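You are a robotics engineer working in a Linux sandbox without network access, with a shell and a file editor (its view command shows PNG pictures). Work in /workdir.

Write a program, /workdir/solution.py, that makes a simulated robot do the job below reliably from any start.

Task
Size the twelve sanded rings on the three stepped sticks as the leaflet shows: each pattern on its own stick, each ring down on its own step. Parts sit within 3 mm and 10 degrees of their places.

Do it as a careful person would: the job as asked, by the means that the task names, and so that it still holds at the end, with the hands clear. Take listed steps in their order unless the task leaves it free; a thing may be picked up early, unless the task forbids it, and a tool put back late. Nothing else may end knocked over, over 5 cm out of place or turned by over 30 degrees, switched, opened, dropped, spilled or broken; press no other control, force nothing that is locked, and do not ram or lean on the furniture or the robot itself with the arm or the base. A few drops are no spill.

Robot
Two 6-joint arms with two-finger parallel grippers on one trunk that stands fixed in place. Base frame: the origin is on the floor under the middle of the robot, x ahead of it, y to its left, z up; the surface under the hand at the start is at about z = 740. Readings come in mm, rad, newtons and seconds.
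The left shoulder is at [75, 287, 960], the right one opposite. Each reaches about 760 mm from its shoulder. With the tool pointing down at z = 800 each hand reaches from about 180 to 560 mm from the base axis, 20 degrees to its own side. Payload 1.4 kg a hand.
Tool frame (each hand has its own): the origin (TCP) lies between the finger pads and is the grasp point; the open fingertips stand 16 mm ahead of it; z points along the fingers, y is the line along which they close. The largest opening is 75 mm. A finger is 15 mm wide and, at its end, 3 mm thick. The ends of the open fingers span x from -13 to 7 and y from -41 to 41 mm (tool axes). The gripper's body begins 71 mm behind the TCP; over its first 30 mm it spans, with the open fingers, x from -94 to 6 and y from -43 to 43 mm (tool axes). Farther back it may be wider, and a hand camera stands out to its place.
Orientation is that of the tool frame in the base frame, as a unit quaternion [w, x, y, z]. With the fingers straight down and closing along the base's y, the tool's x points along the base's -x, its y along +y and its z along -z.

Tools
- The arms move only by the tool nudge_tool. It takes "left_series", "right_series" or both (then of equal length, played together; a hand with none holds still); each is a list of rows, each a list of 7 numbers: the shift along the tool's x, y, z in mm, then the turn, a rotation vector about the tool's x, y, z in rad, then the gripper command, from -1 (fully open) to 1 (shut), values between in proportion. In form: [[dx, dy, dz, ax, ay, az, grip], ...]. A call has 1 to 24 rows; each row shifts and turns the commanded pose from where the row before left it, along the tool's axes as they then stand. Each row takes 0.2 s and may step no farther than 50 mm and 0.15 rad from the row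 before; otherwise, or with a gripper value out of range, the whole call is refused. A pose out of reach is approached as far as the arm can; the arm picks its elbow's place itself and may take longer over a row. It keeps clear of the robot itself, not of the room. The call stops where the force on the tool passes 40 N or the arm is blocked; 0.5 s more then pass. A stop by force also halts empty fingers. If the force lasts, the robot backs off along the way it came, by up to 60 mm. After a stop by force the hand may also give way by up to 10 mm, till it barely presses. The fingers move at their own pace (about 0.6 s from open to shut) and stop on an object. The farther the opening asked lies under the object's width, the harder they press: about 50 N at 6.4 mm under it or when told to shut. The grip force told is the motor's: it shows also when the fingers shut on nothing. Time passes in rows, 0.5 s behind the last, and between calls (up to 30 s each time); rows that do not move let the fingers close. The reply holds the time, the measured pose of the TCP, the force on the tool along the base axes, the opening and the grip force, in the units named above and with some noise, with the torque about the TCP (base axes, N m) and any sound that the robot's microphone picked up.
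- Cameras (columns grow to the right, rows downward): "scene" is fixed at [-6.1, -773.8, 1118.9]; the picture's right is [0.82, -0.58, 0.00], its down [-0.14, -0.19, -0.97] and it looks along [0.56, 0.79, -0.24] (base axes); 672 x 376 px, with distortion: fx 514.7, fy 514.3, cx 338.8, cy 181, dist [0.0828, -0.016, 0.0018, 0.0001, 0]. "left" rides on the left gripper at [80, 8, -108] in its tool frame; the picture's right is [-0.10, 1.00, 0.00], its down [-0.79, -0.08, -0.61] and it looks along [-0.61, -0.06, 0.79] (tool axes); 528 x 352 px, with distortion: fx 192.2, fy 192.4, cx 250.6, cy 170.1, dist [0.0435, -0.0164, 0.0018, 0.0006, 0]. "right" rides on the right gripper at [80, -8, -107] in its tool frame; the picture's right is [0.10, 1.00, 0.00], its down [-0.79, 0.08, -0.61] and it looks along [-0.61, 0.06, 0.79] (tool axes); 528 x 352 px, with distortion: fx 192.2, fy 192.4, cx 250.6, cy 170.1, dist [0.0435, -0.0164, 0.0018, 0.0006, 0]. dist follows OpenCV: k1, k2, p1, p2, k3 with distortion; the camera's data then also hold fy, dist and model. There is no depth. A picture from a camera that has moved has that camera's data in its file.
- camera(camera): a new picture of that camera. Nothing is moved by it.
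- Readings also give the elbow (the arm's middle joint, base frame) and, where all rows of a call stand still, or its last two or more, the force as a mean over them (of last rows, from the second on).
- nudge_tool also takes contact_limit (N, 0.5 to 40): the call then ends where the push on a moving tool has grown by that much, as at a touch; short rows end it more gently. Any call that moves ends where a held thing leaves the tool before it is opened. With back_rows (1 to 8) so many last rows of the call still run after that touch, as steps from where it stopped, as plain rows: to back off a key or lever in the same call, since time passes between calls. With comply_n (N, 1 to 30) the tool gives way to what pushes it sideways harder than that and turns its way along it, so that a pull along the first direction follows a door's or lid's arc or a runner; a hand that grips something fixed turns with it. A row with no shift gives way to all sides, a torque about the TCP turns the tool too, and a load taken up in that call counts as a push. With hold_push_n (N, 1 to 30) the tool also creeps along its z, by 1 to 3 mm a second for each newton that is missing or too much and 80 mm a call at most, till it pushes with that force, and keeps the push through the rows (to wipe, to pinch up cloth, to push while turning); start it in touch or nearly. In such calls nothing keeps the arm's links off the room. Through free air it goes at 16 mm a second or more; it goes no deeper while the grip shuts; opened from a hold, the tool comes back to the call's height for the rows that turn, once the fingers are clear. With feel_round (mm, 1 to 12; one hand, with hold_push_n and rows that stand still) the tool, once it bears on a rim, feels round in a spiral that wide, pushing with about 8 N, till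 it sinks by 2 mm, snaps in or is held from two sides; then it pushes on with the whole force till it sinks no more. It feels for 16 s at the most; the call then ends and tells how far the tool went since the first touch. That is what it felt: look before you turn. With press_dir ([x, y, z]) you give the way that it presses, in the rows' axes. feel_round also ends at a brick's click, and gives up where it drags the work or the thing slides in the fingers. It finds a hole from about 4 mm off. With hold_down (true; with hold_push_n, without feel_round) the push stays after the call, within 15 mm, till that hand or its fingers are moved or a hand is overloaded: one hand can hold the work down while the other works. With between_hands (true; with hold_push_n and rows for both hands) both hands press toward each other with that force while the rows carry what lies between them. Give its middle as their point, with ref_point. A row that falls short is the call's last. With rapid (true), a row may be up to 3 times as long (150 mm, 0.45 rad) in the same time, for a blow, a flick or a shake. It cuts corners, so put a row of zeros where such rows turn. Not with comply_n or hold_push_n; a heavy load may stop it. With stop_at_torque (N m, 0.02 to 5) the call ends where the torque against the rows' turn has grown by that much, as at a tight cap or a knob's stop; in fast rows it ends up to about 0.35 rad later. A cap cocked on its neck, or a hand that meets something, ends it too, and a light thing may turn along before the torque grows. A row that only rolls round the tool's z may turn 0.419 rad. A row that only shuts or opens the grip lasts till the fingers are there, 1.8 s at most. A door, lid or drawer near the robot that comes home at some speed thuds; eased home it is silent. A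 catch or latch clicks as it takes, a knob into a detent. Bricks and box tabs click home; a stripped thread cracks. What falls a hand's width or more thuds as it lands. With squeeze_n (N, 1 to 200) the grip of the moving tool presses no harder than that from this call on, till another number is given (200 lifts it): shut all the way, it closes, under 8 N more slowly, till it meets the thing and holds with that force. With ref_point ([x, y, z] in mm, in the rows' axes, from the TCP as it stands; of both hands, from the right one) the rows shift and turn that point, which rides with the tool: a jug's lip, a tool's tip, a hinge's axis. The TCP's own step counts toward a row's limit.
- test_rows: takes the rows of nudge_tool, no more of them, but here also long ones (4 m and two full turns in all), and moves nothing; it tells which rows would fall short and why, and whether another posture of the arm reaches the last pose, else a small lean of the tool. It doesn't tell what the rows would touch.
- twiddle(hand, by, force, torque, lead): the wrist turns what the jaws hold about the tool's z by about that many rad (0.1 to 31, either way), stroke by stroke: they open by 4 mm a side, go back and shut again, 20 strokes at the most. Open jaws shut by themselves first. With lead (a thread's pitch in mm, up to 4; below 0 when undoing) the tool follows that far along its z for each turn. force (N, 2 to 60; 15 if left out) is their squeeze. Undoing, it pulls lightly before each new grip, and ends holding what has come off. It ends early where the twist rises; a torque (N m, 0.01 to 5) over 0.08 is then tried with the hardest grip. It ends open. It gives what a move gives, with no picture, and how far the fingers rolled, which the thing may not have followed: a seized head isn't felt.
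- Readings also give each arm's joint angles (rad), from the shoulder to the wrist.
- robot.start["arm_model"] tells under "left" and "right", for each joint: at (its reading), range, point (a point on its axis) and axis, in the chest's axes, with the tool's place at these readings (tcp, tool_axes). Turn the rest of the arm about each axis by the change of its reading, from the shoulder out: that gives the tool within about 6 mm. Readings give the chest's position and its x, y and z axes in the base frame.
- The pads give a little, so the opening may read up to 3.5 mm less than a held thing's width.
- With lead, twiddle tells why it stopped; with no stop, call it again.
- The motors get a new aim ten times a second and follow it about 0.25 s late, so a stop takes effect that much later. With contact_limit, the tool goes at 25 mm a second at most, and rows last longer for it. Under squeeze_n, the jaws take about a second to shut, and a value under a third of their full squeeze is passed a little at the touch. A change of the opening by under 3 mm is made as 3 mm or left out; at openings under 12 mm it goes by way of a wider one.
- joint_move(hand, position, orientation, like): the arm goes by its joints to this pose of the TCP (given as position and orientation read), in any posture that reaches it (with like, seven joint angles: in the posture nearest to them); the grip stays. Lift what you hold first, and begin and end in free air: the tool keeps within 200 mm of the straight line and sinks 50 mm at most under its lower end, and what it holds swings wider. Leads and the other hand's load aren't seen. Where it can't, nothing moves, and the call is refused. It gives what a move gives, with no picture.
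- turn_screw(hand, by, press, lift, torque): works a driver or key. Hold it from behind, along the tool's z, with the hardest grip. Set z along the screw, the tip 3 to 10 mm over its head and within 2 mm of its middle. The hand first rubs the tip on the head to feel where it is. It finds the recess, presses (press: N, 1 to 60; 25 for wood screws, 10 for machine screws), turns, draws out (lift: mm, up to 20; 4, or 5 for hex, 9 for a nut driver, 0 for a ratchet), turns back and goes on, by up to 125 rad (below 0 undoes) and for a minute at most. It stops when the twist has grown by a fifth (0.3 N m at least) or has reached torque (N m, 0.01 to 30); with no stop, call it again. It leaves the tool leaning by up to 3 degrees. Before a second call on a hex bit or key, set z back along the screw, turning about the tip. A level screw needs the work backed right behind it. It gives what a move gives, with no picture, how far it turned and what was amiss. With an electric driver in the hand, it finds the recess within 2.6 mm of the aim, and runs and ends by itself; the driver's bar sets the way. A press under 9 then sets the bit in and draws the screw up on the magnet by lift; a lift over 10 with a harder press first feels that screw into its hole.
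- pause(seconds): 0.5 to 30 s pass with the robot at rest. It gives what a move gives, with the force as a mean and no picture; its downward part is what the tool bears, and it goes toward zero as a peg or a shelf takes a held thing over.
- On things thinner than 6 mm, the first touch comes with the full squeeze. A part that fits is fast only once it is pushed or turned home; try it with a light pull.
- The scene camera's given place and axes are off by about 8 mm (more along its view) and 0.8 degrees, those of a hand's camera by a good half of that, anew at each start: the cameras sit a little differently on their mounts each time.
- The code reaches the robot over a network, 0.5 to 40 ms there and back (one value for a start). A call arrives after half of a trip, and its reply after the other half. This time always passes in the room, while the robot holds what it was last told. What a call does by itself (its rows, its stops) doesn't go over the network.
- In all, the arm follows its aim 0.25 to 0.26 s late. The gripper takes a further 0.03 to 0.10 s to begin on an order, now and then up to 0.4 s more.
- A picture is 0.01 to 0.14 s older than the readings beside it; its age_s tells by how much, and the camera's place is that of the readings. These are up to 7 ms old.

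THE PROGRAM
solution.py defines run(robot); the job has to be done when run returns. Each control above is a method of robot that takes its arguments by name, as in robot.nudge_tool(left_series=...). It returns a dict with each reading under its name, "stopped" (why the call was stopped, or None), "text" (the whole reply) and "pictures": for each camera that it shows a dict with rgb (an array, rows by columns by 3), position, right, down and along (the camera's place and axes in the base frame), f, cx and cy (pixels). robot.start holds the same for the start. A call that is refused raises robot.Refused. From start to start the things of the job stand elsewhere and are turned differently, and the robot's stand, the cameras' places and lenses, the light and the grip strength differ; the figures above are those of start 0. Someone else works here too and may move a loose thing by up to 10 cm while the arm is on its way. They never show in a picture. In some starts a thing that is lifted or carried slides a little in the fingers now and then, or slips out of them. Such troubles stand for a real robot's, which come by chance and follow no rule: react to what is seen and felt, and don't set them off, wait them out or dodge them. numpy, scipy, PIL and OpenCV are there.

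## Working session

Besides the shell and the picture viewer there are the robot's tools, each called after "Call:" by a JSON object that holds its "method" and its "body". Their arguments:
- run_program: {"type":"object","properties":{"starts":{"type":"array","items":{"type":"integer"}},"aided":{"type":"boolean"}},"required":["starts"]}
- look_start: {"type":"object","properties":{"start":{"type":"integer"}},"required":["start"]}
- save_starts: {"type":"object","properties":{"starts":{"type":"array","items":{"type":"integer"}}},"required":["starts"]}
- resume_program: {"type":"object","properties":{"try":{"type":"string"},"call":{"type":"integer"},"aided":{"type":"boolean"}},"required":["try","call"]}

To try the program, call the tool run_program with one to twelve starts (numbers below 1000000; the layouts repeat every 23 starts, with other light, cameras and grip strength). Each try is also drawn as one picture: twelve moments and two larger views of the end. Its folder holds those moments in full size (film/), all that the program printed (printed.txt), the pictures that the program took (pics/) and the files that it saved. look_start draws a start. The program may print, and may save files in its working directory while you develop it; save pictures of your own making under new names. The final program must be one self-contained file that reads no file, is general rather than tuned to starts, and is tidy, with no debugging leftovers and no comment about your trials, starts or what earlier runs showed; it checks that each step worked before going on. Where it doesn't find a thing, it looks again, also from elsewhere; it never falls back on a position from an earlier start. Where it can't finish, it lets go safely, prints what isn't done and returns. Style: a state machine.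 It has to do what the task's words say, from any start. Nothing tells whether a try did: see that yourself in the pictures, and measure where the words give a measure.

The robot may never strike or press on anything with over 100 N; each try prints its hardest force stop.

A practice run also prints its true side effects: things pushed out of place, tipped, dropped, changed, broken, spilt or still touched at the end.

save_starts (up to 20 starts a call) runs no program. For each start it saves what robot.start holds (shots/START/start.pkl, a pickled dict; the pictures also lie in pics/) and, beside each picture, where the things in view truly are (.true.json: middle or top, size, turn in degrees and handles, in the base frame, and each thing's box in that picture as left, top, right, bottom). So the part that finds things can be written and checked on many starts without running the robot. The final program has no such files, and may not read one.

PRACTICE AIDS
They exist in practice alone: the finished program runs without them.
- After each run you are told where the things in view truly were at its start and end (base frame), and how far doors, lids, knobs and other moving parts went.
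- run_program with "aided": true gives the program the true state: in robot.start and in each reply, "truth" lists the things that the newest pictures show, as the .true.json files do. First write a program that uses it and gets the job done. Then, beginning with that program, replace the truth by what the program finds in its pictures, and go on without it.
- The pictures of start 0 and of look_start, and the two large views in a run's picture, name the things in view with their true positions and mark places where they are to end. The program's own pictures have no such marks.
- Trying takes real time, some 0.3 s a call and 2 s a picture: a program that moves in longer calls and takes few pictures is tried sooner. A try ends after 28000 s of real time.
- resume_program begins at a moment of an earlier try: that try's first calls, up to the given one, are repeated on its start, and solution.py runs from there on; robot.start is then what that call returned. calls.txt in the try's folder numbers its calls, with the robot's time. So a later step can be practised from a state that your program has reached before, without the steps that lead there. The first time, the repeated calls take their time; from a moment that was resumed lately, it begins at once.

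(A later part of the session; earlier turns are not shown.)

Call:
{"method": "run_program", "body": {"starts": [2,7,9,10,15,16,20,22], "aided": true}}

```text
start 2: the program ran to its end; ended at 69 s after 52 calls; force stops 0; side effects: none; picture: runs/006_start2/film.png
truly, at the start (base frame, mm): largest plain band middle [517.0, 306.0, 745.0], turned -34.0 degrees; large plain band middle [323.0, -145.0, 745.0], turned 59.0 degrees; medium plain band middle [627.0, -344.0, 745.0], turned -63.0 degrees; small plain band middle [406.0, 197.0, 745.0], turned 146.0 degrees; largest beaded band middle [314.0, -59.0, 746.0], turned 85.0 degrees; large beaded band middle [438.0, -344.0, 746.0], turned -98.0 degrees; medium beaded band middle [384.0, 131.0, 746.0], turned -23.0 degrees; small beaded band middle [552.0, -14.0, 747.0], turned -53.0 degrees; largest turquoise ring middle [345.0, -191.0, 745.0], turned -1.0 degrees; large turquoise ring middle [358.0, 33.0, 745.0], turned 121.0 degrees; medium turquoise ring middle [599.0, -244.0, 745.0], turned -75.0 degrees; small turquoise ring middle [568.0, 209.0, 745.0], turned 22.0 degrees; emery drum middle [462.0, -495.0, 774.0], turned -90.0 degrees; brass thumb nut middle [557.0, -410.0, 748.0], turned 90.0 degrees; brass thumb nut middle [557.0, -468.0, 748.0], turned 90.0 degrees; steel flange middle [462.0, -555.0, 765.0], turned -90.0 degrees
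truly, at the end (base frame, mm): largest plain band middle [517.0, 306.0, 745.0], turned -34.0 degrees; large plain band middle [323.0, -145.0, 745.0], turned 59.0 degrees; medium plain band middle [627.0, -344.0, 745.0], turned -63.0 degrees; small plain band middle [406.0, 197.0, 745.0], turned 146.0 degrees; largest beaded band middle [314.0, -59.0, 746.0], turned 85.0 degrees; large beaded band middle [438.0, -344.0, 746.0], turned -98.0 degrees; medium beaded band middle [384.0, 131.0, 746.0], turned -23.0 degrees; small beaded band middle [552.0, -14.0, 747.0], turned -53.0 degrees; largest turquoise ring middle [345.0, -191.0, 745.0], turned -1.0 degrees; large turquoise ring middle [358.0, 33.0, 745.0], turned 121.0 degrees; medium turquoise ring middle [599.0, -244.0, 745.0], turned -75.0 degrees; small turquoise ring middle [568.0, 209.0, 745.0], turned 22.0 degrees; emery drum middle [462.0, -495.0, 774.0], turned -90.0 degrees; steel flange middle [462.0, -555.0, 765.0], turned -90.0 degrees; hard felt wheel middle [462.0, -620.0, 772.0], turned -90.0 degrees; brass thumb nut middle [557.0, -410.0, 748.0], turned 90.0 degrees

start 7: the program ran to its end; ended at 70 s after 52 calls; force stops 0; side effects: none; picture: runs/006_start7/film.png
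truly, at the start (base frame, mm): largest plain band middle [431.0, 331.0, 745.0], turned -132.0 degrees; large plain band middle [341.0, 59.0, 745.0], turned 157.0 degrees; medium plain band middle [513.0, -123.0, 745.0], turned 72.0 degrees; small plain band middle [343.0, 211.0, 745.0], turned 63.0 degrees; largest beaded band middle [326.0, -24.0, 746.0], turned 87.0 degrees; large beaded band middle [489.0, -266.0, 746.0], turned 117.0 degrees; medium beaded band middle [341.0, 141.0, 746.0], turned -37.0 degrees; small beaded band middle [542.0, 370.0, 746.0], turned 37.0 degrees; largest turquoise ring middle [465.0, 27.0, 746.0], turned -73.0 degrees; large turquoise ring middle [601.0, 266.0, 745.0], turned -49.0 degrees; medium turquoise ring middle [589.0, -199.0, 745.0], turned 142.0 degrees; small turquoise ring middle [463.0, 252.0, 746.0], turned -173.0 degrees; emery drum middle [462.0, -395.0, 774.0], turned -90.0 degrees; steel flange middle [462.0, -455.0, 765.0], turned -90.0 degrees; brass thumb nut middle [557.0, -310.0, 748.0], turned 90.0 degrees; brass thumb nut middle [557.0, -368.0, 748.0], turned 90.0 degrees
truly, at the end (base frame, mm): largest plain band middle [431.0, 331.0, 745.0], turned -132.0 degrees; large plain band middle [341.0, 59.0, 745.0], turned 157.0 degrees; medium plain band middle [513.0, -123.0, 745.0], turned 72.0 degrees; small plain band middle [343.0, 211.0, 745.0], turned 63.0 degrees; largest beaded band middle [326.0, -24.0, 746.0], turned 87.0 degrees; large beaded band middle [489.0, -266.0, 746.0], turned 117.0 degrees; medium beaded band middle [341.0, 141.0, 746.0], turned -37.0 degrees; small beaded band middle [542.0, 370.0, 746.0], turned 37.0 degrees; largest turquoise ring middle [465.0, 27.0, 746.0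], turned -73.0 degrees; large turquoise ring middle [601.0, 266.0, 745.0], turned -49.0 degrees; medium turquoise ring middle [589.0, -199.0, 745.0], turned 142.0 degrees; small turquoise ring middle [463.0, 252.0, 746.0], turned -173.0 degrees; emery drum middle [462.0, -395.0, 774.0], turned -90.0 degrees; steel flange middle [462.0, -455.0, 765.0], turned -90.0 degrees; hard felt wheel middle [462.0, -520.0, 772.0], turned -90.0 degrees; black capacitor middle [557.0, -430.0, 756.0], turned -84.0 degrees

start 9: the program ran to its end; ended at 70 s after 52 calls; force stops 0; side effects: none; picture: runs/006_start9/film.png
truly, at the start (base frame, mm): largest plain band middle [469.0, -85.0, 745.0], turned 132.0 degrees; large plain band middle [443.0, -170.0, 745.0], turned -160.0 degrees; medium plain band middle [331.0, 114.0, 745.0], turned 67.0 degrees; small plain band middle [541.0, -18.0, 745.0], turned 95.0 degrees; largest beaded band middle [395.0, 33.0, 746.0], turned -146.0 degrees; large beaded band middle [509.0, -285.0, 746.0], turned -129.0 degrees; medium beaded band middle [507.0, 87.0, 747.0], turned -135.0 degrees; small beaded band middle [466.0, 35.0, 747.0], turned -66.0 degrees; largest turquoise ring middle [650.0, -209.0, 745.0], turned 9.0 degrees; large turquoise ring middle [531.0, 142.0, 746.0], turned -170.0 degrees; medium turquoise ring middle [481.0, 141.0, 746.0], turned -53.0 degrees; small turquoise ring middle [524.0, 27.0, 746.0], turned -164.0 degrees; emery drum middle [462.0, -395.0, 774.0], turned -90.0 degrees; steel flange middle [462.0, -455.0, 765.0], turned -90.0 degrees; hard felt wheel middle [462.0, -520.0, 772.0], turned -90.0 degrees; black capacitor middle [557.0, -430.0, 756.0], turned -84.0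 degrees
truly, at the end (base frame, mm): largest plain band middle [469.0, -85.0, 745.0], turned 132.0 degrees; large plain band middle [443.0, -170.0, 745.0], turned -160.0 degrees; medium plain band middle [331.0, 114.0, 745.0], turned 67.0 degrees; small plain band middle [541.0, -18.0, 745.0], turned 95.0 degrees; largest beaded band middle [395.0, 33.0, 746.0], turned -146.0 degrees; large beaded band middle [509.0, -285.0, 746.0], turned -129.0 degrees; medium beaded band middle [507.0, 87.0, 747.0], turned -135.0 degrees; small beaded band middle [466.0, 35.0, 747.0], turned -66.0 degrees; largest turquoise ring middle [650.0, -209.0, 745.0], turned 9.0 degrees; large turquoise ring middle [531.0, 142.0, 746.0], turned -170.0 degrees; medium turquoise ring middle [481.0, 141.0, 746.0], turned -53.0 degrees; small turquoise ring middle [524.0, 27.0, 746.0], turned -164.0 degrees; emery drum middle [462.0, -395.0, 774.0], turned -90.0 degrees; steel flange middle [462.0, -455.0, 765.0], turned -90.0 degrees; hard felt wheel middle [462.0, -520.0, 772.0], turned -90.0 degrees; black capacitor middle [557.0, -430.0, 756.0], turned -84.0 degrees

start 10: the program ran to its end; ended at 71 s after 52 calls; force stops 0; side effects: none; picture: runs/006_start10/film.png
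truly, at the start (base frame, mm): largest plain band middle [372.0, 41.0, 745.0], turned 154.0 degrees; large plain band middle [556.0, -279.0, 745.0], turned 57.0 degrees; medium plain band middle [481.0, -202.0, 745.0], turned 178.0 degrees; small plain band middle [458.0, 74.0, 745.0], turned 67.0 degrees; largest beaded band middle [456.0, -147.0, 747.0], turned 116.0 degrees; large beaded band middle [306.0, -87.0, 746.0], turned 128.0 degrees; medium beaded band middle [469.0, -10.0, 747.0], turned 162.0 degrees; small beaded band middle [623.0, 313.0, 746.0], turned 37.0 degrees; largest turquoise ring middle [484.0, -284.0, 745.0], turned 167.0 degrees; large turquoise ring middle [659.0, 250.0, 745.0], turned 150.0 degrees; medium turquoise ring middle [455.0, 128.0, 746.0], turned -78.0 degrees; small turquoise ring middle [504.0, 31.0, 746.0], turned 178.0 degrees
truly, at the end (base frame, mm): largest plain band middle [372.0, 41.0, 745.0], turned 154.0 degrees; large plain band middle [556.0, -279.0, 745.0], turned 57.0 degrees; medium plain band middle [481.0, -202.0, 745.0], turned 178.0 degrees; small plain band middle [458.0, 74.0, 745.0], turned 67.0 degrees; largest beaded band middle [456.0, -147.0, 747.0], turned 116.0 degrees; large beaded band middle [306.0, -87.0, 746.0], turned 128.0 degrees; medium beaded band middle [469.0, -10.0, 747.0], turned 162.0 degrees; small beaded band middle [623.0, 313.0, 746.0], turned 37.0 degrees; largest turquoise ring middle [484.0, -284.0, 745.0], turned 167.0 degrees; large turquoise ring middle [659.0, 250.0, 745.0], turned 150.0 degrees; medium turquoise ring middle [455.0, 128.0, 746.0], turned -78.0 degrees; small turquoise ring middle [504.0, 31.0, 746.0], turned 178.0 degrees; emery drum middle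 [462.0, -445.0, 774.0], turned -90.0 degrees; steel flange middle [462.0, -505.0, 765.0], turned -90.0 degrees; hard felt wheel middle [462.0, -570.0, 772.0], turned -90.0 degrees; brass thumb nut middle [557.0, -418.0, 748.0], turned 90.0 degrees

start 15: the program ran to its end; ended at 69 s after 52 calls; force stops 0; side effects: none; picture: runs/006_start15/film.png
truly, at the start (base frame, mm): largest plain band middle [321.0, -96.0, 745.0], turned 5.0 degrees; large plain band middle [487.0, -321.0, 745.0], turned 108.0 degrees; medium plain band middle [364.0, 21.0, 745.0], turned -40.0 degrees; small plain band middle [503.0, -238.0, 745.0], turned 115.0 degrees; largest beaded band middle [631.0, 119.0, 746.0], turned 71.0 degrees; large beaded band middle [345.0, -212.0, 746.0], turned 66.0 degrees; medium beaded band middle [489.0, 78.0, 747.0], turned -80.0 degrees; small beaded band middle [307.0, 123.0, 746.0], turned -11.0 degrees; largest turquoise ring middle [510.0, -92.0, 746.0], turned -131.0 degrees; large turquoise ring middle [590.0, -296.0, 745.0], turned 103.0 degrees; medium turquoise ring middle [483.0, 27.0, 746.0], turned -73.0 degrees; small turquoise ring middle [472.0, -191.0, 746.0], turned -155.0 degrees; emery drum middle [462.0, -495.0, 774.0], turned -90.0 degrees; brass thumb nut middle [557.0, -410.0, 748.0], turned 90.0 degrees; steel flange middle [462.0, -555.0, 765.0], turned -90.0 degrees; brass thumb nut middle [557.0, -468.0, 748.0], turned 90.0 degrees
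truly, at the end (base frame, mm): largest plain band middle [321.0, -96.0, 745.0], turned 5.0 degrees; large plain band middle [487.0, -321.0, 745.0], turned 108.0 degrees; medium plain band middle [364.0, 21.0, 745.0], turned -40.0 degrees; small plain band middle [503.0, -238.0, 745.0], turned 115.0 degrees; largest beaded band middle [631.0, 119.0, 746.0], turned 71.0 degrees; large beaded band middle [345.0, -212.0, 746.0], turned 66.0 degrees; medium beaded band middle [489.0, 78.0, 747.0], turned -80.0 degrees; small beaded band middle [307.0, 123.0, 746.0], turned -11.0 degrees; largest turquoise ring middle [510.0, -92.0, 746.0], turned -131.0 degrees; large turquoise ring middle [590.0, -296.0, 745.0], turned 103.0 degrees; medium turquoise ring middle [483.0, 27.0, 746.0], turned -73.0 degrees; small turquoise ring middle [472.0, -191.0, 746.0], turned -155.0 degrees; emery drum middle [462.0, -495.0, 774.0], turned -90.0 degrees; steel flange middle [462.0, -555.0, 765.0], turned -90.0 degrees; hard felt wheel middle [462.0, -620.0, 772.0], turned -90.0 degrees; brass thumb nut middle [557.0, -410.0, 748.0], turned 90.0 degrees

start 16: the program ran to its end; ended at 72 s after 52 calls; force stops 0; side effects: none; picture: runs/006_start16/film.png
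truly, at the start (base frame, mm): largest plain band middle [420.0, 40.0, 745.0], turned -176.0 degrees; large plain band middle [540.0, -328.0, 745.0], turned -132.0 degrees; medium plain band middle [581.0, -243.0, 745.0], turned -90.0 degrees; small plain band middle [318.0, -112.0, 745.0], turned 61.0 degrees; largest beaded band middle [455.0, -132.0, 747.0], turned -97.0 degrees; large beaded band middle [603.0, -359.0, 746.0], turned -55.0 degrees; medium beaded band middle [370.0, -263.0, 746.0], turned -21.0 degrees; small beaded band middle [465.0, 95.0, 747.0], turned 159.0 degrees; largest turquoise ring middle [387.0, -146.0, 745.0], turned 123.0 degrees; large turquoise ring middle [289.0, 33.0, 745.0], turned -3.0 degrees; medium turquoise ring middle [463.0, -76.0, 746.0], turned -1.0 degrees; small turquoise ring middle [472.0, 199.0, 745.0], turned 6.0 degrees; emery drum middle [462.0, -495.0, 774.0], turned -90.0 degrees; brass thumb nut middle [557.0, -410.0, 748.0], turned 90.0 degrees; brass thumb nut middle [557.0, -468.0, 748.0], turned 90.0 degrees; steel flange middle [462.0, -555.0, 765.0], turned -90.0 degrees
truly, at the end (base frame, mm): largest plain band middle [420.0, 40.0, 745.0], turned -176.0 degrees; large plain band middle [540.0, -328.0, 745.0], turned -132.0 degrees; medium plain band middle [581.0, -243.0, 745.0], turned -90.0 degrees; small plain band middle [318.0, -112.0, 745.0], turned 61.0 degrees; largest beaded band middle [455.0, -132.0, 747.0], turned -97.0 degrees; large beaded band middle [603.0, -359.0, 746.0], turned -55.0 degrees; medium beaded band middle [370.0, -263.0, 746.0], turned -21.0 degrees; small beaded band middle [465.0, 95.0, 747.0], turned 159.0 degrees; largest turquoise ring middle [387.0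, -146.0, 745.0], turned 123.0 degrees; large turquoise ring middle [289.0, 33.0, 745.0], turned -3.0 degrees; medium turquoise ring middle [463.0, -76.0, 746.0], turned -1.0 degrees; small turquoise ring middle [472.0, 199.0, 745.0], turned 6.0 degrees; emery drum middle [462.0, -495.0, 774.0], turned -90.0 degrees; steel flange middle [462.0, -555.0, 765.0], turned -90.0 degrees; hard felt wheel middle [462.0, -620.0, 772.0], turned -90.0 degrees; brass thumb nut middle [557.0, -410.0, 748.0], turned 90.0 degrees

start 20: the program ran to its end; ended at 71 s after 52 calls; force stops 0; side effects: none; picture: runs/006_start20/film.png
truly, at the start (base frame, mm): largest plain band middle [494.0, -51.0, 745.0], turned -121.0 degrees; large plain band middle [340.0, 42.0, 745.0], turned -104.0 degrees; medium plain band middle [496.0, 4.0, 745.0], turned 43.0 degrees; small plain band middle [334.0, -87.0, 745.0], turned 175.0 degrees; largest beaded band middle [497.0, 215.0, 746.0], turned 91.0 degrees; large beaded band middle [383.0, -77.0, 746.0], turned -157.0 degrees; medium beaded band middle [481.0, -128.0, 747.0], turned -48.0 degrees; small beaded band middle [516.0, -406.0, 746.0], turned 62.0 degrees; largest turquoise ring middle [550.0, -169.0, 746.0], turned 143.0 degrees; large turquoise ring middle [456.0, 69.0, 746.0], turned -102.0 degrees; medium turquoise ring middle [344.0, -212.0, 745.0], turned -59.0 degrees; small turquoise ring middle [604.0, 114.0, 745.0], turned -25.0 degrees; emery drum middle [462.0, -495.0, 774.0], turned -90.0 degrees; brass thumb nut middle [557.0, -410.0, 748.0], turned 90.0 degrees
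truly, at the end (base frame, mm): largest plain band middle [494.0, -51.0, 745.0], turned -121.0 degrees; large plain band middle [340.0, 42.0, 745.0], turned -104.0 degrees; medium plain band middle [496.0, 4.0, 745.0], turned 43.0 degrees; small plain band middle [334.0, -87.0, 745.0], turned 175.0 degrees; largest beaded band middle [497.0, 215.0, 746.0], turned 91.0 degrees; large beaded band middle [383.0, -77.0, 746.0], turned -157.0 degrees; medium beaded band middle [481.0, -128.0, 747.0], turned -48.0 degrees; small beaded band middle [516.0, -406.0, 746.0], turned 62.0 degrees; largest turquoise ring middle [550.0, -169.0, 746.0], turned 143.0 degrees; large turquoise ring middle [456.0, 69.0, 746.0], turned -102.0 degrees; medium turquoise ring middle [344.0, -212.0, 745.0], turned -59.0 degrees; small turquoise ring middle [604.0, 114.0, 745.0], turned -25.0 degrees; emery drum middle [462.0, -495.0, 774.0], turned -90.0 degrees; steel flange middle [462.0, -555.0, 765.0], turned -90.0 degrees; hard felt wheel middle [462.0, -620.0, 772.0], turned -90.0 degrees; brass thumb nut middle [557.0, -410.0, 748.0], turned 90.0 degrees

start 22: the program ran to its end; ended at 69 s after 52 calls; force stops 0; side effects: none; picture: runs/006_start22/film.png
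truly, at the start (base frame, mm): largest plain band middle [376.0, -163.0, 745.0], turned -17.0 degrees; large plain band middle [638.0, -226.0, 745.0], turned 45.0 degrees; medium plain band middle [520.0, 112.0, 745.0], turned -92.0 degrees; small plain band middle [516.0, -84.0, 745.0], turned -84.0 degrees; largest beaded band middle [380.0, 81.0, 746.0], turned -19.0 degrees; large beaded band middle [542.0, 209.0, 747.0], turned -35.0 degrees; medium beaded band middle [583.0, 163.0, 747.0], turned -4.0 degrees; small beaded band middle [567.0, -268.0, 746.0], turned 92.0 degrees; largest turquoise ring middle [522.0, 54.0, 746.0], turned -60.0 degrees; large turquoise ring middle [419.0, -75.0, 745.0], turned -89.0 degrees; medium turquoise ring middle [372.0, 32.0, 745.0], turned -157.0 degrees; small turquoise ring middle [431.0, 99.0, 745.0], turned 62.0 degrees; emery drum middle [512.0, -395.0, 774.0], turned -90.0 degrees; brass thumb nut middle [607.0, -310.0, 748.0], turned 90.0 degrees
truly, at the end (base frame, mm): largest plain band middle [376.0, -163.0, 745.0], turned -17.0 degrees; large plain band middle [638.0, -226.0, 745.0], turned 45.0 degrees; medium plain band middle [520.0, 112.0, 745.0], turned -92.0 degrees; small plain band middle [516.0, -84.0, 745.0], turned -84.0 degrees; largest beaded band middle [380.0, 81.0, 746.0], turned -19.0 degrees; large beaded band middle [542.0, 209.0, 747.0], turned -35.0 degrees; medium beaded band middle [583.0, 163.0, 747.0], turned -4.0 degrees; small beaded band middle [567.0, -268.0, 746.0], turned 92.0 degrees; largest turquoise ring middle [522.0, 54.0, 746.0], turned -60.0 degrees; large turquoise ring middle [419.0, -75.0, 745.0], turned -89.0 degrees; medium turquoise ring middle [372.0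, 32.0, 745.0], turned -157.0 degrees; small turquoise ring middle [431.0, 99.0, 745.0], turned 62.0 degrees; emery drum middle [512.0, -395.0, 774.0], turned -90.0 degrees; steel flange middle [512.0, -455.0, 765.0], turned -90.0 degrees; hard felt wheel middle [512.0, -520.0, 772.0], turned -90.0 degrees; black capacitor middle [607.0, -430.0, 756.0], turned -84.0 degrees
```

```bash
cd /workdir; ls; ls dev runs; cat dev/kin.py dev/exlib.py dev/geo.py
```

```text
dev
pics
runs
shots
solution.py
start0
v
dev:
an1.py
e1.py
e2.py
e3.py
exlib.py
geo.py
kin.py
mont.py
t1.py
t2.py
t3.py
t4.py
t5.py
t6.py
vis0.py

runs:
003_start3
004_start0
005_start0
005_start1
005_start21
005_start3
006_start10
006_start15
006_start16
006_start2
006_start20
006_start22
006_start7
006_start9
import numpy as np, cv2, pickle
from scipy.spatial.transform import Rotation as Rot
def unit(v): v=np.asarray(v,float); return v/np.linalg.norm(v)
def rotv(v): return cv2.Rodrigues(np.asarray(v,float))[0]
def logr(R): return Rot.from_matrix(R).as_rotvec()
def quat2R(q): return Rot.from_quat([q[1],q[2],q[3],q[0]]).as_matrix()
def R2quat(R):
    x,y,z,w=Rot.from_matrix(R).as_quat(); return [w,x,y,z]
def tool_R(yaw,tilt,roll=0.0):
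    """heading yaw, tilt forward from straight down"""
    R0=np.diag([-1.,1,-1])
    return rotv([0,0,yaw])@rotv([0,-tilt,0])@R0@rotv([0,0,roll])
J=[0,1,3,4,5,6]
class Chain:
    def __init__(s,start,side):
        m=start['arm_model'][side]
        C=np.array(start['chest axes']).T; c=np.array(start['chest position'])
        s.at=np.array(m['at'])[J]; s.rng=np.array(m['range'])[J]
        s.pt=np.array(m['point'])[J]@C.T+c; s.ax=np.array([unit(a) for a in np.array(m['axis'])[J]])@C.T
        s.tcp=C@np.array(m['tcp'])+c
        U,_,Vt=np.linalg.svd(C@np.array(m['tool_axes']).T); s.R=U@Vt
    def fk(s,q,full=False):
        R=np.eye(3); t=np.zeros(3); P=[];A=[]
        for i in range(6):
            P.append(R@s.pt[i]+t); A.append(R@s.ax[i])
            Ri=rotv(s.ax[i]*(q[i]-s.at[i]))
            t=t+R@(s.pt[i]-Ri@s.pt[i]); R=R@Ri
        if full: return R@s.tcp+t,R@s.R,np.array(P),np.array(A)
        return R@s.tcp+t,R@s.R
    def ik(s,p,R,q0=None,it=60):
        q=np.array(s.at if q0 is None else q0,float)
        for _ in range(it):
            p1,R1,P,A=s.fk(q,True)
            e=np.r_[p-p1,200*logr(R@R1.T)]
            if np.linalg.norm(e)<0.05: break
            Jm=np.vstack([np.cross(A,p1-P).T,200*A.T])
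            dq=Jm.T@np.linalg.solve(Jm@Jm.T+100*np.eye(6),e)
            q=np.clip(q+dq*min(1,0.4/np.abs(dq).max()),s.rng[:,0],s.rng[:,1])
        return q,np.linalg.norm(e)
import time
np.set_printoptions(precision=2,suppress=True,linewidth=170)
class Ex:
    def __init__(s,robot):
        s.r=robot; s.last=robot.start; s.log=[('start',{},robot.start)]
        s.cmd={h:(np.array(robot.start[h+'_position']),quat2R(robot.start[h+'_orientation'])) for h in ('left','right')}
        s.grip={'left':-1,'right':-1}
    def call(s,name,**k):
        o=getattr(s.r,name)(**k); s.log.append((name,k,o))
        if 'left_position' in o: s.last=o
        return o
    def pose(s,h): return np.array(s.last[h+'_position']),quat2R(s.last[h+'_orientation'])
    def go(s,h,p,R,grip=None,step=30,rstep=0.1,rest=1,**k):
        p=np.array(p,float); p0,R0=s.cmd[h]
        if grip is not None: s.grip[h]=grip
        w=logr(R0.T@R); n=max(1,int(np.ceil(max(np.linalg.norm(p-p0)/step,np.linalg.norm(w)/rstep))))
        rows=[[*(R0@rotv(w*i/n)).T@(p-p0)/n,*(w/n),s.grip[h]] for i in range(n)]+[[0]*6+[s.grip[h]]]*rest
        rows=[[float(x) for x in r] for r in rows]
        for i in range(0,len(rows),24): o=s.call('nudge_tool',**{h+'_series':rows[i:i+24]},**k)
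        s.cmd[h]=(p,R)
        pm,Rm=s.pose(h)
        print(h,'to',p,'err',pm-p,np.degrees(logr(Rm@R.T)),'F',o[h+'_ft_force'],'open',o[h+'_opening'],o['stopped'],list(o['pictures']),'t',o['clock'])
        return o
    def pic(s,c): 
        o=s.call('camera',camera=c); print('pic',len(s.log)-1,c); return o
    def save(s): pickle.dump(s.log,open('log.pkl','wb'))
import numpy as np, cv2, pickle
from scipy.spatial.transform import Rotation
from kin import Chain, J, quat2R, tool_R, logr, rotv, unit
np.set_printoptions(precision=2,suppress=True,linewidth=170)
BENCH=740.0; UP=np.array([0,0,1.]); Z=2
class Shot:
    maps={}
    def __init__(s,pic):
        h,w=pic['rgb'].shape[:2]
        K=np.array([[pic['f'],0,pic['cx']],[0,pic['fy'],pic['cy']],[0,0,1.]])
        s.f=Z*pic['f']; s.c=Z*np.array([w-1-pic['cx'],h-1-pic['cy']]); s.size=np.array([Z*w,Z*h])
        key=(pic['f'],w)
        if key not in s.maps:
            Kn=np.array([[-s.f,0,s.c[0]],[0,-s.f,s.c[1]],[0,0,1]])
            mx,my=cv2.initUndistortRectifyMap(K,np.array(pic['dist'],float),None,Kn,tuple(s.size),cv2.CV_32FC1)
            s.maps[key]=mx,my,((mx>1)&(mx<w-2)&(my>1)&(my<h-2)).astype(np.uint8)
        mx,my,s.clear=s.maps[key]
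        s.rgb=cv2.remap(pic['rgb'],mx,my,cv2.INTER_CUBIC,borderMode=cv2.BORDER_REPLICATE)
        s.gray=cv2.cvtColor(s.rgb,cv2.COLOR_RGB2GRAY)
        U,_,Vt=np.linalg.svd(np.array([-np.array(pic['right']),-np.array(pic['down']),pic['along']]).T); s.R=U@Vt; s.p=np.array(pic['position'],float)
    def proj(s,X):
        c=(np.asarray(X,float)-s.p)@s.R
        return np.where(c[...,2:]>5,s.f*c[...,:2]/np.maximum(c[...,2:],5)+s.c,-1e4)
    def ray(s,uv):
        n=(np.asarray(uv,float)-s.c)/s.f
        return np.concatenate([n,np.ones(n.shape[:-1]+(1,))],-1)@s.R.T
    def onplane(s,uv,z):
        r=s.ray(uv); return s.p+r*((z-s.p[2])/r[...,2:])
    def slope(s,X,n):
        c=(X-s.p)@s.R
        return (s.f/c[:,2:]*np.c_[n,-(n*c[:,:2]).sum(1)/c[:,2]])@s.R.T
def samp(im,uv,inter=cv2.INTER_LINEAR):
    uv=np.asarray(uv,np.float32); sh=uv.shape[:-1]; n=int(np.prod(sh))
    if n==0: return np.zeros(sh+im.shape[2:],im.dtype)
    u=np.resize(uv.reshape(-1,2),(-(-n//1024),1024,2))
    return cv2.remap(im,u,None,inter).reshape((-1,)+im.shape[2:])[:n].reshape(sh+im.shape[2:])
def edges(s,X,T,N,pol,reach,img=None,clear=None,mincon=0.12):
    """returns index, image normal, offset px"""
    img=s.gray.astype(np.float32) if img is None else img
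    clear=s.clear if clear is None else clear
    uv=s.proj(X); t=s.proj(X+0.2*T)-uv; t/=np.linalg.norm(t,axis=1,keepdims=True)+1e-9
    n=t[:,::-1]*[1,-1]; n*=np.sign(((s.proj(X+0.2*N)-uv)*n).sum(1)+1e-12)[:,None]
    k=np.arange(-reach-3,reach+4.)
    P=uv[:,None,None]+k[None,:,None,None]*n[:,None,None]+np.array([-3,-1,1,3.])[None,None,:,None]*t[:,None,None]
    V=samp(img,P).mean(2); ok=samp(clear,P,cv2.INTER_NEAREST).min(2)>0
    G=(V[:,4:]+V[:,3:-1]-V[:,1:-3]-V[:,:-4])/2; G=np.where(pol[:,None]>0,G,np.abs(G))
    okk=ok[:,4:]&ok[:,:-4]; rel=G/(V[:,2:-2]+15)
    pk=(G[:,1:-1]>=G[:,2:])&(G[:,1:-1]>G[:,:-2])&okk[:,1:-1]
    kk=k[3:-3]; sc=np.where(pk,np.tanh(rel[:,1:-1]/0.5)*np.exp(-0.5*(kk/reach)**2),0); j=sc.argmax(1); i=np.arange(len(X))
    a,b,c=G[i,j],G[i,j+1],G[i,j+2]; d=kk[j]+0.5*(a-c)/np.minimum(a-2*b+c,-1e-6)
    good=(sc[i,j]>0)&(rel[i,j+1]>mincon)&ok[:,reach+3]
    return np.flatnonzero(good),n[good],d[good]
def loadrun(run):
    L=pickle.load(open(f'/workdir/runs/{run}/log.pkl','rb')); out=[]; last=L[0][2]; T={}
    for i,(name,k,o) in enumerate(L):
        for t in o.get('truth',[]):
            if 'band' in t['name'] or 'turq' in t['name']: T[t['name']]=t
        if 'left_position' in o: last=o
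        if name=='camera' and k['camera']!='scene':
            s=Shot(o['pictures'][k['camera']]); s.i=i; s.hand=h=k['camera']; s.rd=last; s.opening=last[h+'_opening']; s.q=np.array(last[h+'_joint angles'])[J]
            s.tp=np.array(last[h+'_position']); s.tR=quat2R(last[h+'_orientation']); s.p0=s.p.copy(); s.R0=s.R.copy(); out.append(s)
    return L,out,T
```

```bash
cd /workdir; cat dev/vis0.py dev/t4.py dev/e3.py dev/mont.py
```

```text
from kin import *
from scipy import ndimage as ndi
from scipy.optimize import least_squares
np.set_printoptions(precision=2,suppress=True,linewidth=170)
class Cam:
    def __init__(s,pic):
        s.rgb=pic['rgb']; s.p=np.array(pic['position'],float)
        U,_,Vt=np.linalg.svd(np.array([pic['right'],pic['down'],pic['along']]).T); s.R=U@Vt
        s.K=np.array([[pic['f'],0,pic['cx']],[0,pic['fy'],pic['cy']],[0,0,1.]]); s.d=np.array(pic['dist'],float)
        s.L=np.log(cv2.cvtColor(s.rgb,cv2.COLOR_RGB2GRAY).astype(np.float32)+12)
    def proj(s,X,p=None,R=None):
        p=s.p if p is None else p; R=s.R if R is None else R
        c=(np.asarray(X,float)-p)@R; z=c[...,2]; zz=np.maximum(z,1e-3)
        x=c[...,0]/zz;y=c[...,1]/zz; r2=x*x+y*y; bad=(z<5)|(r2>3.2); r2=np.minimum(r2,3.2)
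        k1,k2,p1,p2,k3=s.d; g=1+r2*(k1+r2*k2)
        u=s.K[0,0]*(x*g+2*p1*x*y+p2*(r2+2*x*x))+s.K[0,2]; v=s.K[1,1]*(y*g+p1*(r2+2*y*y)+2*p2*x*y)+s.K[1,2]
        o=np.stack([u,v],-1); o[bad]=-1000; return o
    def ray(s,uv):
        n=cv2.undistortPointsIter(np.asarray(uv,float).reshape(-1,1,2),s.K,s.d,None,None,(3,30,1e-6))[:,0]
        return np.c_[n,np.ones(len(n))]@s.R.T
    def onplane(s,uv,z):
        r=s.ray(uv); return s.p+r*((z-s.p[2])/r[:,2:3])
def samp(im,uv,border=cv2.BORDER_REPLICATE):
    uv=np.asarray(uv,np.float32); sh=uv.shape[:-1]
    u=uv.reshape(-1,sh[-1],2) if len(sh)>1 else uv[None]
    return cv2.remap(im,u,None,cv2.INTER_LINEAR,borderMode=border).reshape(sh+im.shape[2:])
def detect(c,z=750.5,res=0.8,reach=330):
    xs=np.arange(max(200,c.p[0]-reach),min(780,c.p[0]+reach),res); ys=np.arange(c.p[1]-reach,c.p[1]+reach,res)
    X=np.stack([*np.meshgrid(xs,ys,indexing='ij'),np.full((len(xs),len(ys)),z)],-1)
    uv=c.proj(X); ok=(uv[...,0]>1)&(uv[...,0]<526)&(uv[...,1]>1)&(uv[...,1]<350)
    L=samp(cv2.GaussianBlur(c.L,(0,0),0.5),uv); L=cv2.GaussianBlur(L,(0,0),0.7)
    n=32; rid=[]
    def sh(a,dx,dy): return cv2.warpAffine(a,np.float32([[1,0,dy/res],[0,1,dx/res]]),a.shape[::-1],flags=cv2.INTER_LINEAR|cv2.WARP_INVERSE_MAP,borderMode=cv2.BORDER_REPLICATE)
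    A=np.arange(n)*2*np.pi/n
    for a in A[:n//2]:
        d=2.2*np.array([np.cos(a),np.sin(a)])
        u=L-sh(L,*d); v=L-sh(L,*-d)
        rid.append(np.tanh((0.7*np.minimum(u,v)+0.15*(u+v))/0.12)*ok)
    rs=np.arange(7.5,13.1,0.75)
    S=np.array([sum(sh(rid[i%(n//2)],r*np.cos(a),r*np.sin(a)) for i,a in enumerate(A))/n for r in rs])
    M=S.max(0); pk=np.argwhere((M==ndi.maximum_filter(M,21))&(M>0.2))
    return sorted([(M[i,j],xs[i],ys[j],rs[S[:,i,j].argmax()]) for i,j in pk],reverse=True)
def loadpics(run):
    L=pickle.load(open(f'/workdir/runs/{run}/log.pkl','rb')); out=[]; last=L[0][2]; T={}
    for i,(name,k,o) in enumerate(L):
        for t in o.get('truth',[]):
            if 'band' in t['name'] or 'turq' in t['name']: T[t['name']]=t
        if 'left_position' in o: last=o
        if name=='camera' and k['camera']!='scene': out.append((i,k['camera'],o['pictures'][k['camera']],last))
    return L,out,T
from vis0 import *
from mont import mont
import sys
def pnp(run,minn=5):
  L,P,T=loadpics(run); O=pickle.load(open(f'../runs/{run}/obs.pkl','rb')); out=[]
  for i,h,pic,rd in P:
    ob=[o for o in O if o[0]==i]
    if len(ob)<minn: continue
    c=Cam(pic); X=np.array([o[6] for o in ob]); uv=np.array([o[7] for o in ob])
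    f=lambda v:np.r_[(c.proj(X,c.p+v[:3],rotv(v[3:]/200)@c.R)-uv).ravel()/0.4,v/12]
    v=np.zeros(6)
    for fs in (20,5,1.5): o=least_squares(f,v,loss='cauchy',f_scale=fs); v=o.x
    r=np.linalg.norm(f(v)[:-6].reshape(-1,2),axis=1)*0.4; C=np.linalg.inv(o.jac.T@o.jac)
    c.p=c.p+v[:3]; c.R=rotv(v[3:]/200)@c.R
    if (r<0.8).sum()>=minn: out.append((i,h,c,r,np.sqrt(np.diag(C))))
  return out
if __name__=='__main__':
  C=pnp(sys.argv[1]); ims=[]
  for i,h,c,r,s in C: print(i,h,c.p,r,s)
  for i,h,c,r,s in sorted(C,key=lambda x:x[4].sum())[:6]:
    xs=np.arange(720,400,-0.5); ys=np.arange(260,-260,-0.5)
    X=np.stack([*np.meshgrid(xs,ys,indexing='ij'),np.full((len(xs),len(ys)),float(sys.argv[2]))],-1)
    im=samp(c.rgb[...,::-1].copy(),c.proj(X),cv2.BORDER_CONSTANT)
    for x in range(400,720,50): cv2.line(im,(0,(720-x)*2),(12,(720-x)*2),(0,255,0)); cv2.putText(im,str(x),(12,(720-x)*2),0,0.4,(0,255,0))
    for y in range(-250,260,50): cv2.line(im,((260-y)*2,0),((260-y)*2,12),(0,255,0)); cv2.putText(im,str(y),((260-y)*2,22),0,0.4,(0,255,0))
    ims.append(im)
  mont(ims,2,1,False)
def run(robot):
    import io,contextlib
    e=Ex(robot); d=np.radians
    with contextlib.redirect_stdout(io.StringIO()):
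      try:
        park={'left':[280,380,1000],'right':[280,-380,1000]}
        for h in park: e.go(h,park[h],tool_R(0,d(10)))
        for h,sg in (('right',-1),('left',1)):
            e.go(h,[400,380*sg,1050],tool_R(0,d(65)),rest=2); e.pic(h)
            e.go(h,[400,380*sg,1050],tool_R(0,d(65)),grip=0.33,rest=5); e.pic(h)
            e.grip[h]=-1
            for p,y,t in [([400,250,930],0,10),([400,0,930],-10,10),([380,-100,900],-20,5),([480,100,900],-10,20),([500,300,900],-10,25),([540,0,910],-25,35),([560,150,910],-20,40),([420,0,820],-20,38),([420,250,820],-10,38)]:
                e.go(h,[p[0],p[1]*sg,max(p[2],900)],tool_R(d(y*sg),d(t)),rest=2)
                if p[2]<900: e.go(h,[p[0],p[1]*sg,p[2]],tool_R(d(y*sg),d(t)),rest=2)
                e.pic(h)
            e.go(h,park[h],tool_R(0,d(10)))
      finally: e.save()
import cv2, numpy as np, sys, glob
def mont(ims,cols=3,scale=1.0,flip=True,labels=None,out='/workdir/v/a.png'):
    L=[]
    for i,im in enumerate(ims):
        if flip: im=im[::-1,::-1]
        im=cv2.resize(np.ascontiguousarray(im),None,fx=scale,fy=scale,interpolation=cv2.INTER_CUBIC)
        if labels is not None: cv2.putText(im,str(labels[i]),(3,12),0,0.45,(0,255,255),1)
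        L.append(im)
    H=max(x.shape[0] for x in L); W=max(x.shape[1] for x in L)
    L=[np.pad(x,((0,H-x.shape[0]),(0,W-x.shape[1]),(0,0))) for x in L]
    while len(L)%cols: L.append(L[0]*0)
    cv2.imwrite(out,np.vstack([np.hstack(L[i:i+cols]) for i in range(0,len(L),cols)]))
if __name__=='__main__':
    fs=sys.argv[3:]
    mont([cv2.imread(f) for f in fs],int(sys.argv[1]),float(sys.argv[2]),labels=[f.split('/')[-1] for f in fs])
```

```bash
cd /workdir; ls runs/006_start2 runs/006_start2/pics; python3 dev/mont.py 4 0.8 runs/006_start2/pics/*right.png runs/006_start2/pics/*left.png
```

```text
runs/006_start2:
calls.txt
film
film.png
log.pkl
pics
printed.txt
solution.py

runs/006_start2/pics:
000_left.json
000_left.png
000_right.json
000_right.png
000_scene.json
000_scene.png
005_right.json
005_right.png
007_right.json
007_right.png
010_right.json
010_right.png
012_right.json
012_right.png
014_right.json
014_right.png
017_right.json
017_right.png
019_right.json
019_right.png
022_right.json
022_right.png
024_right.json
024_right.png
028_right.json
028_right.png
031_right.json
031_right.png
035_left.json
035_left.png
038_left.json
038_left.png
040_left.json
040_left.png
043_left.json
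043_left.png
045_left.json
045_left.png
047_left.json
047_left.png
050_left.json
050_left.png
052_left.json
052_left.png
055_left.json
055_left.png
058_left.json
058_left.png
062_left.json
062_left.png
```

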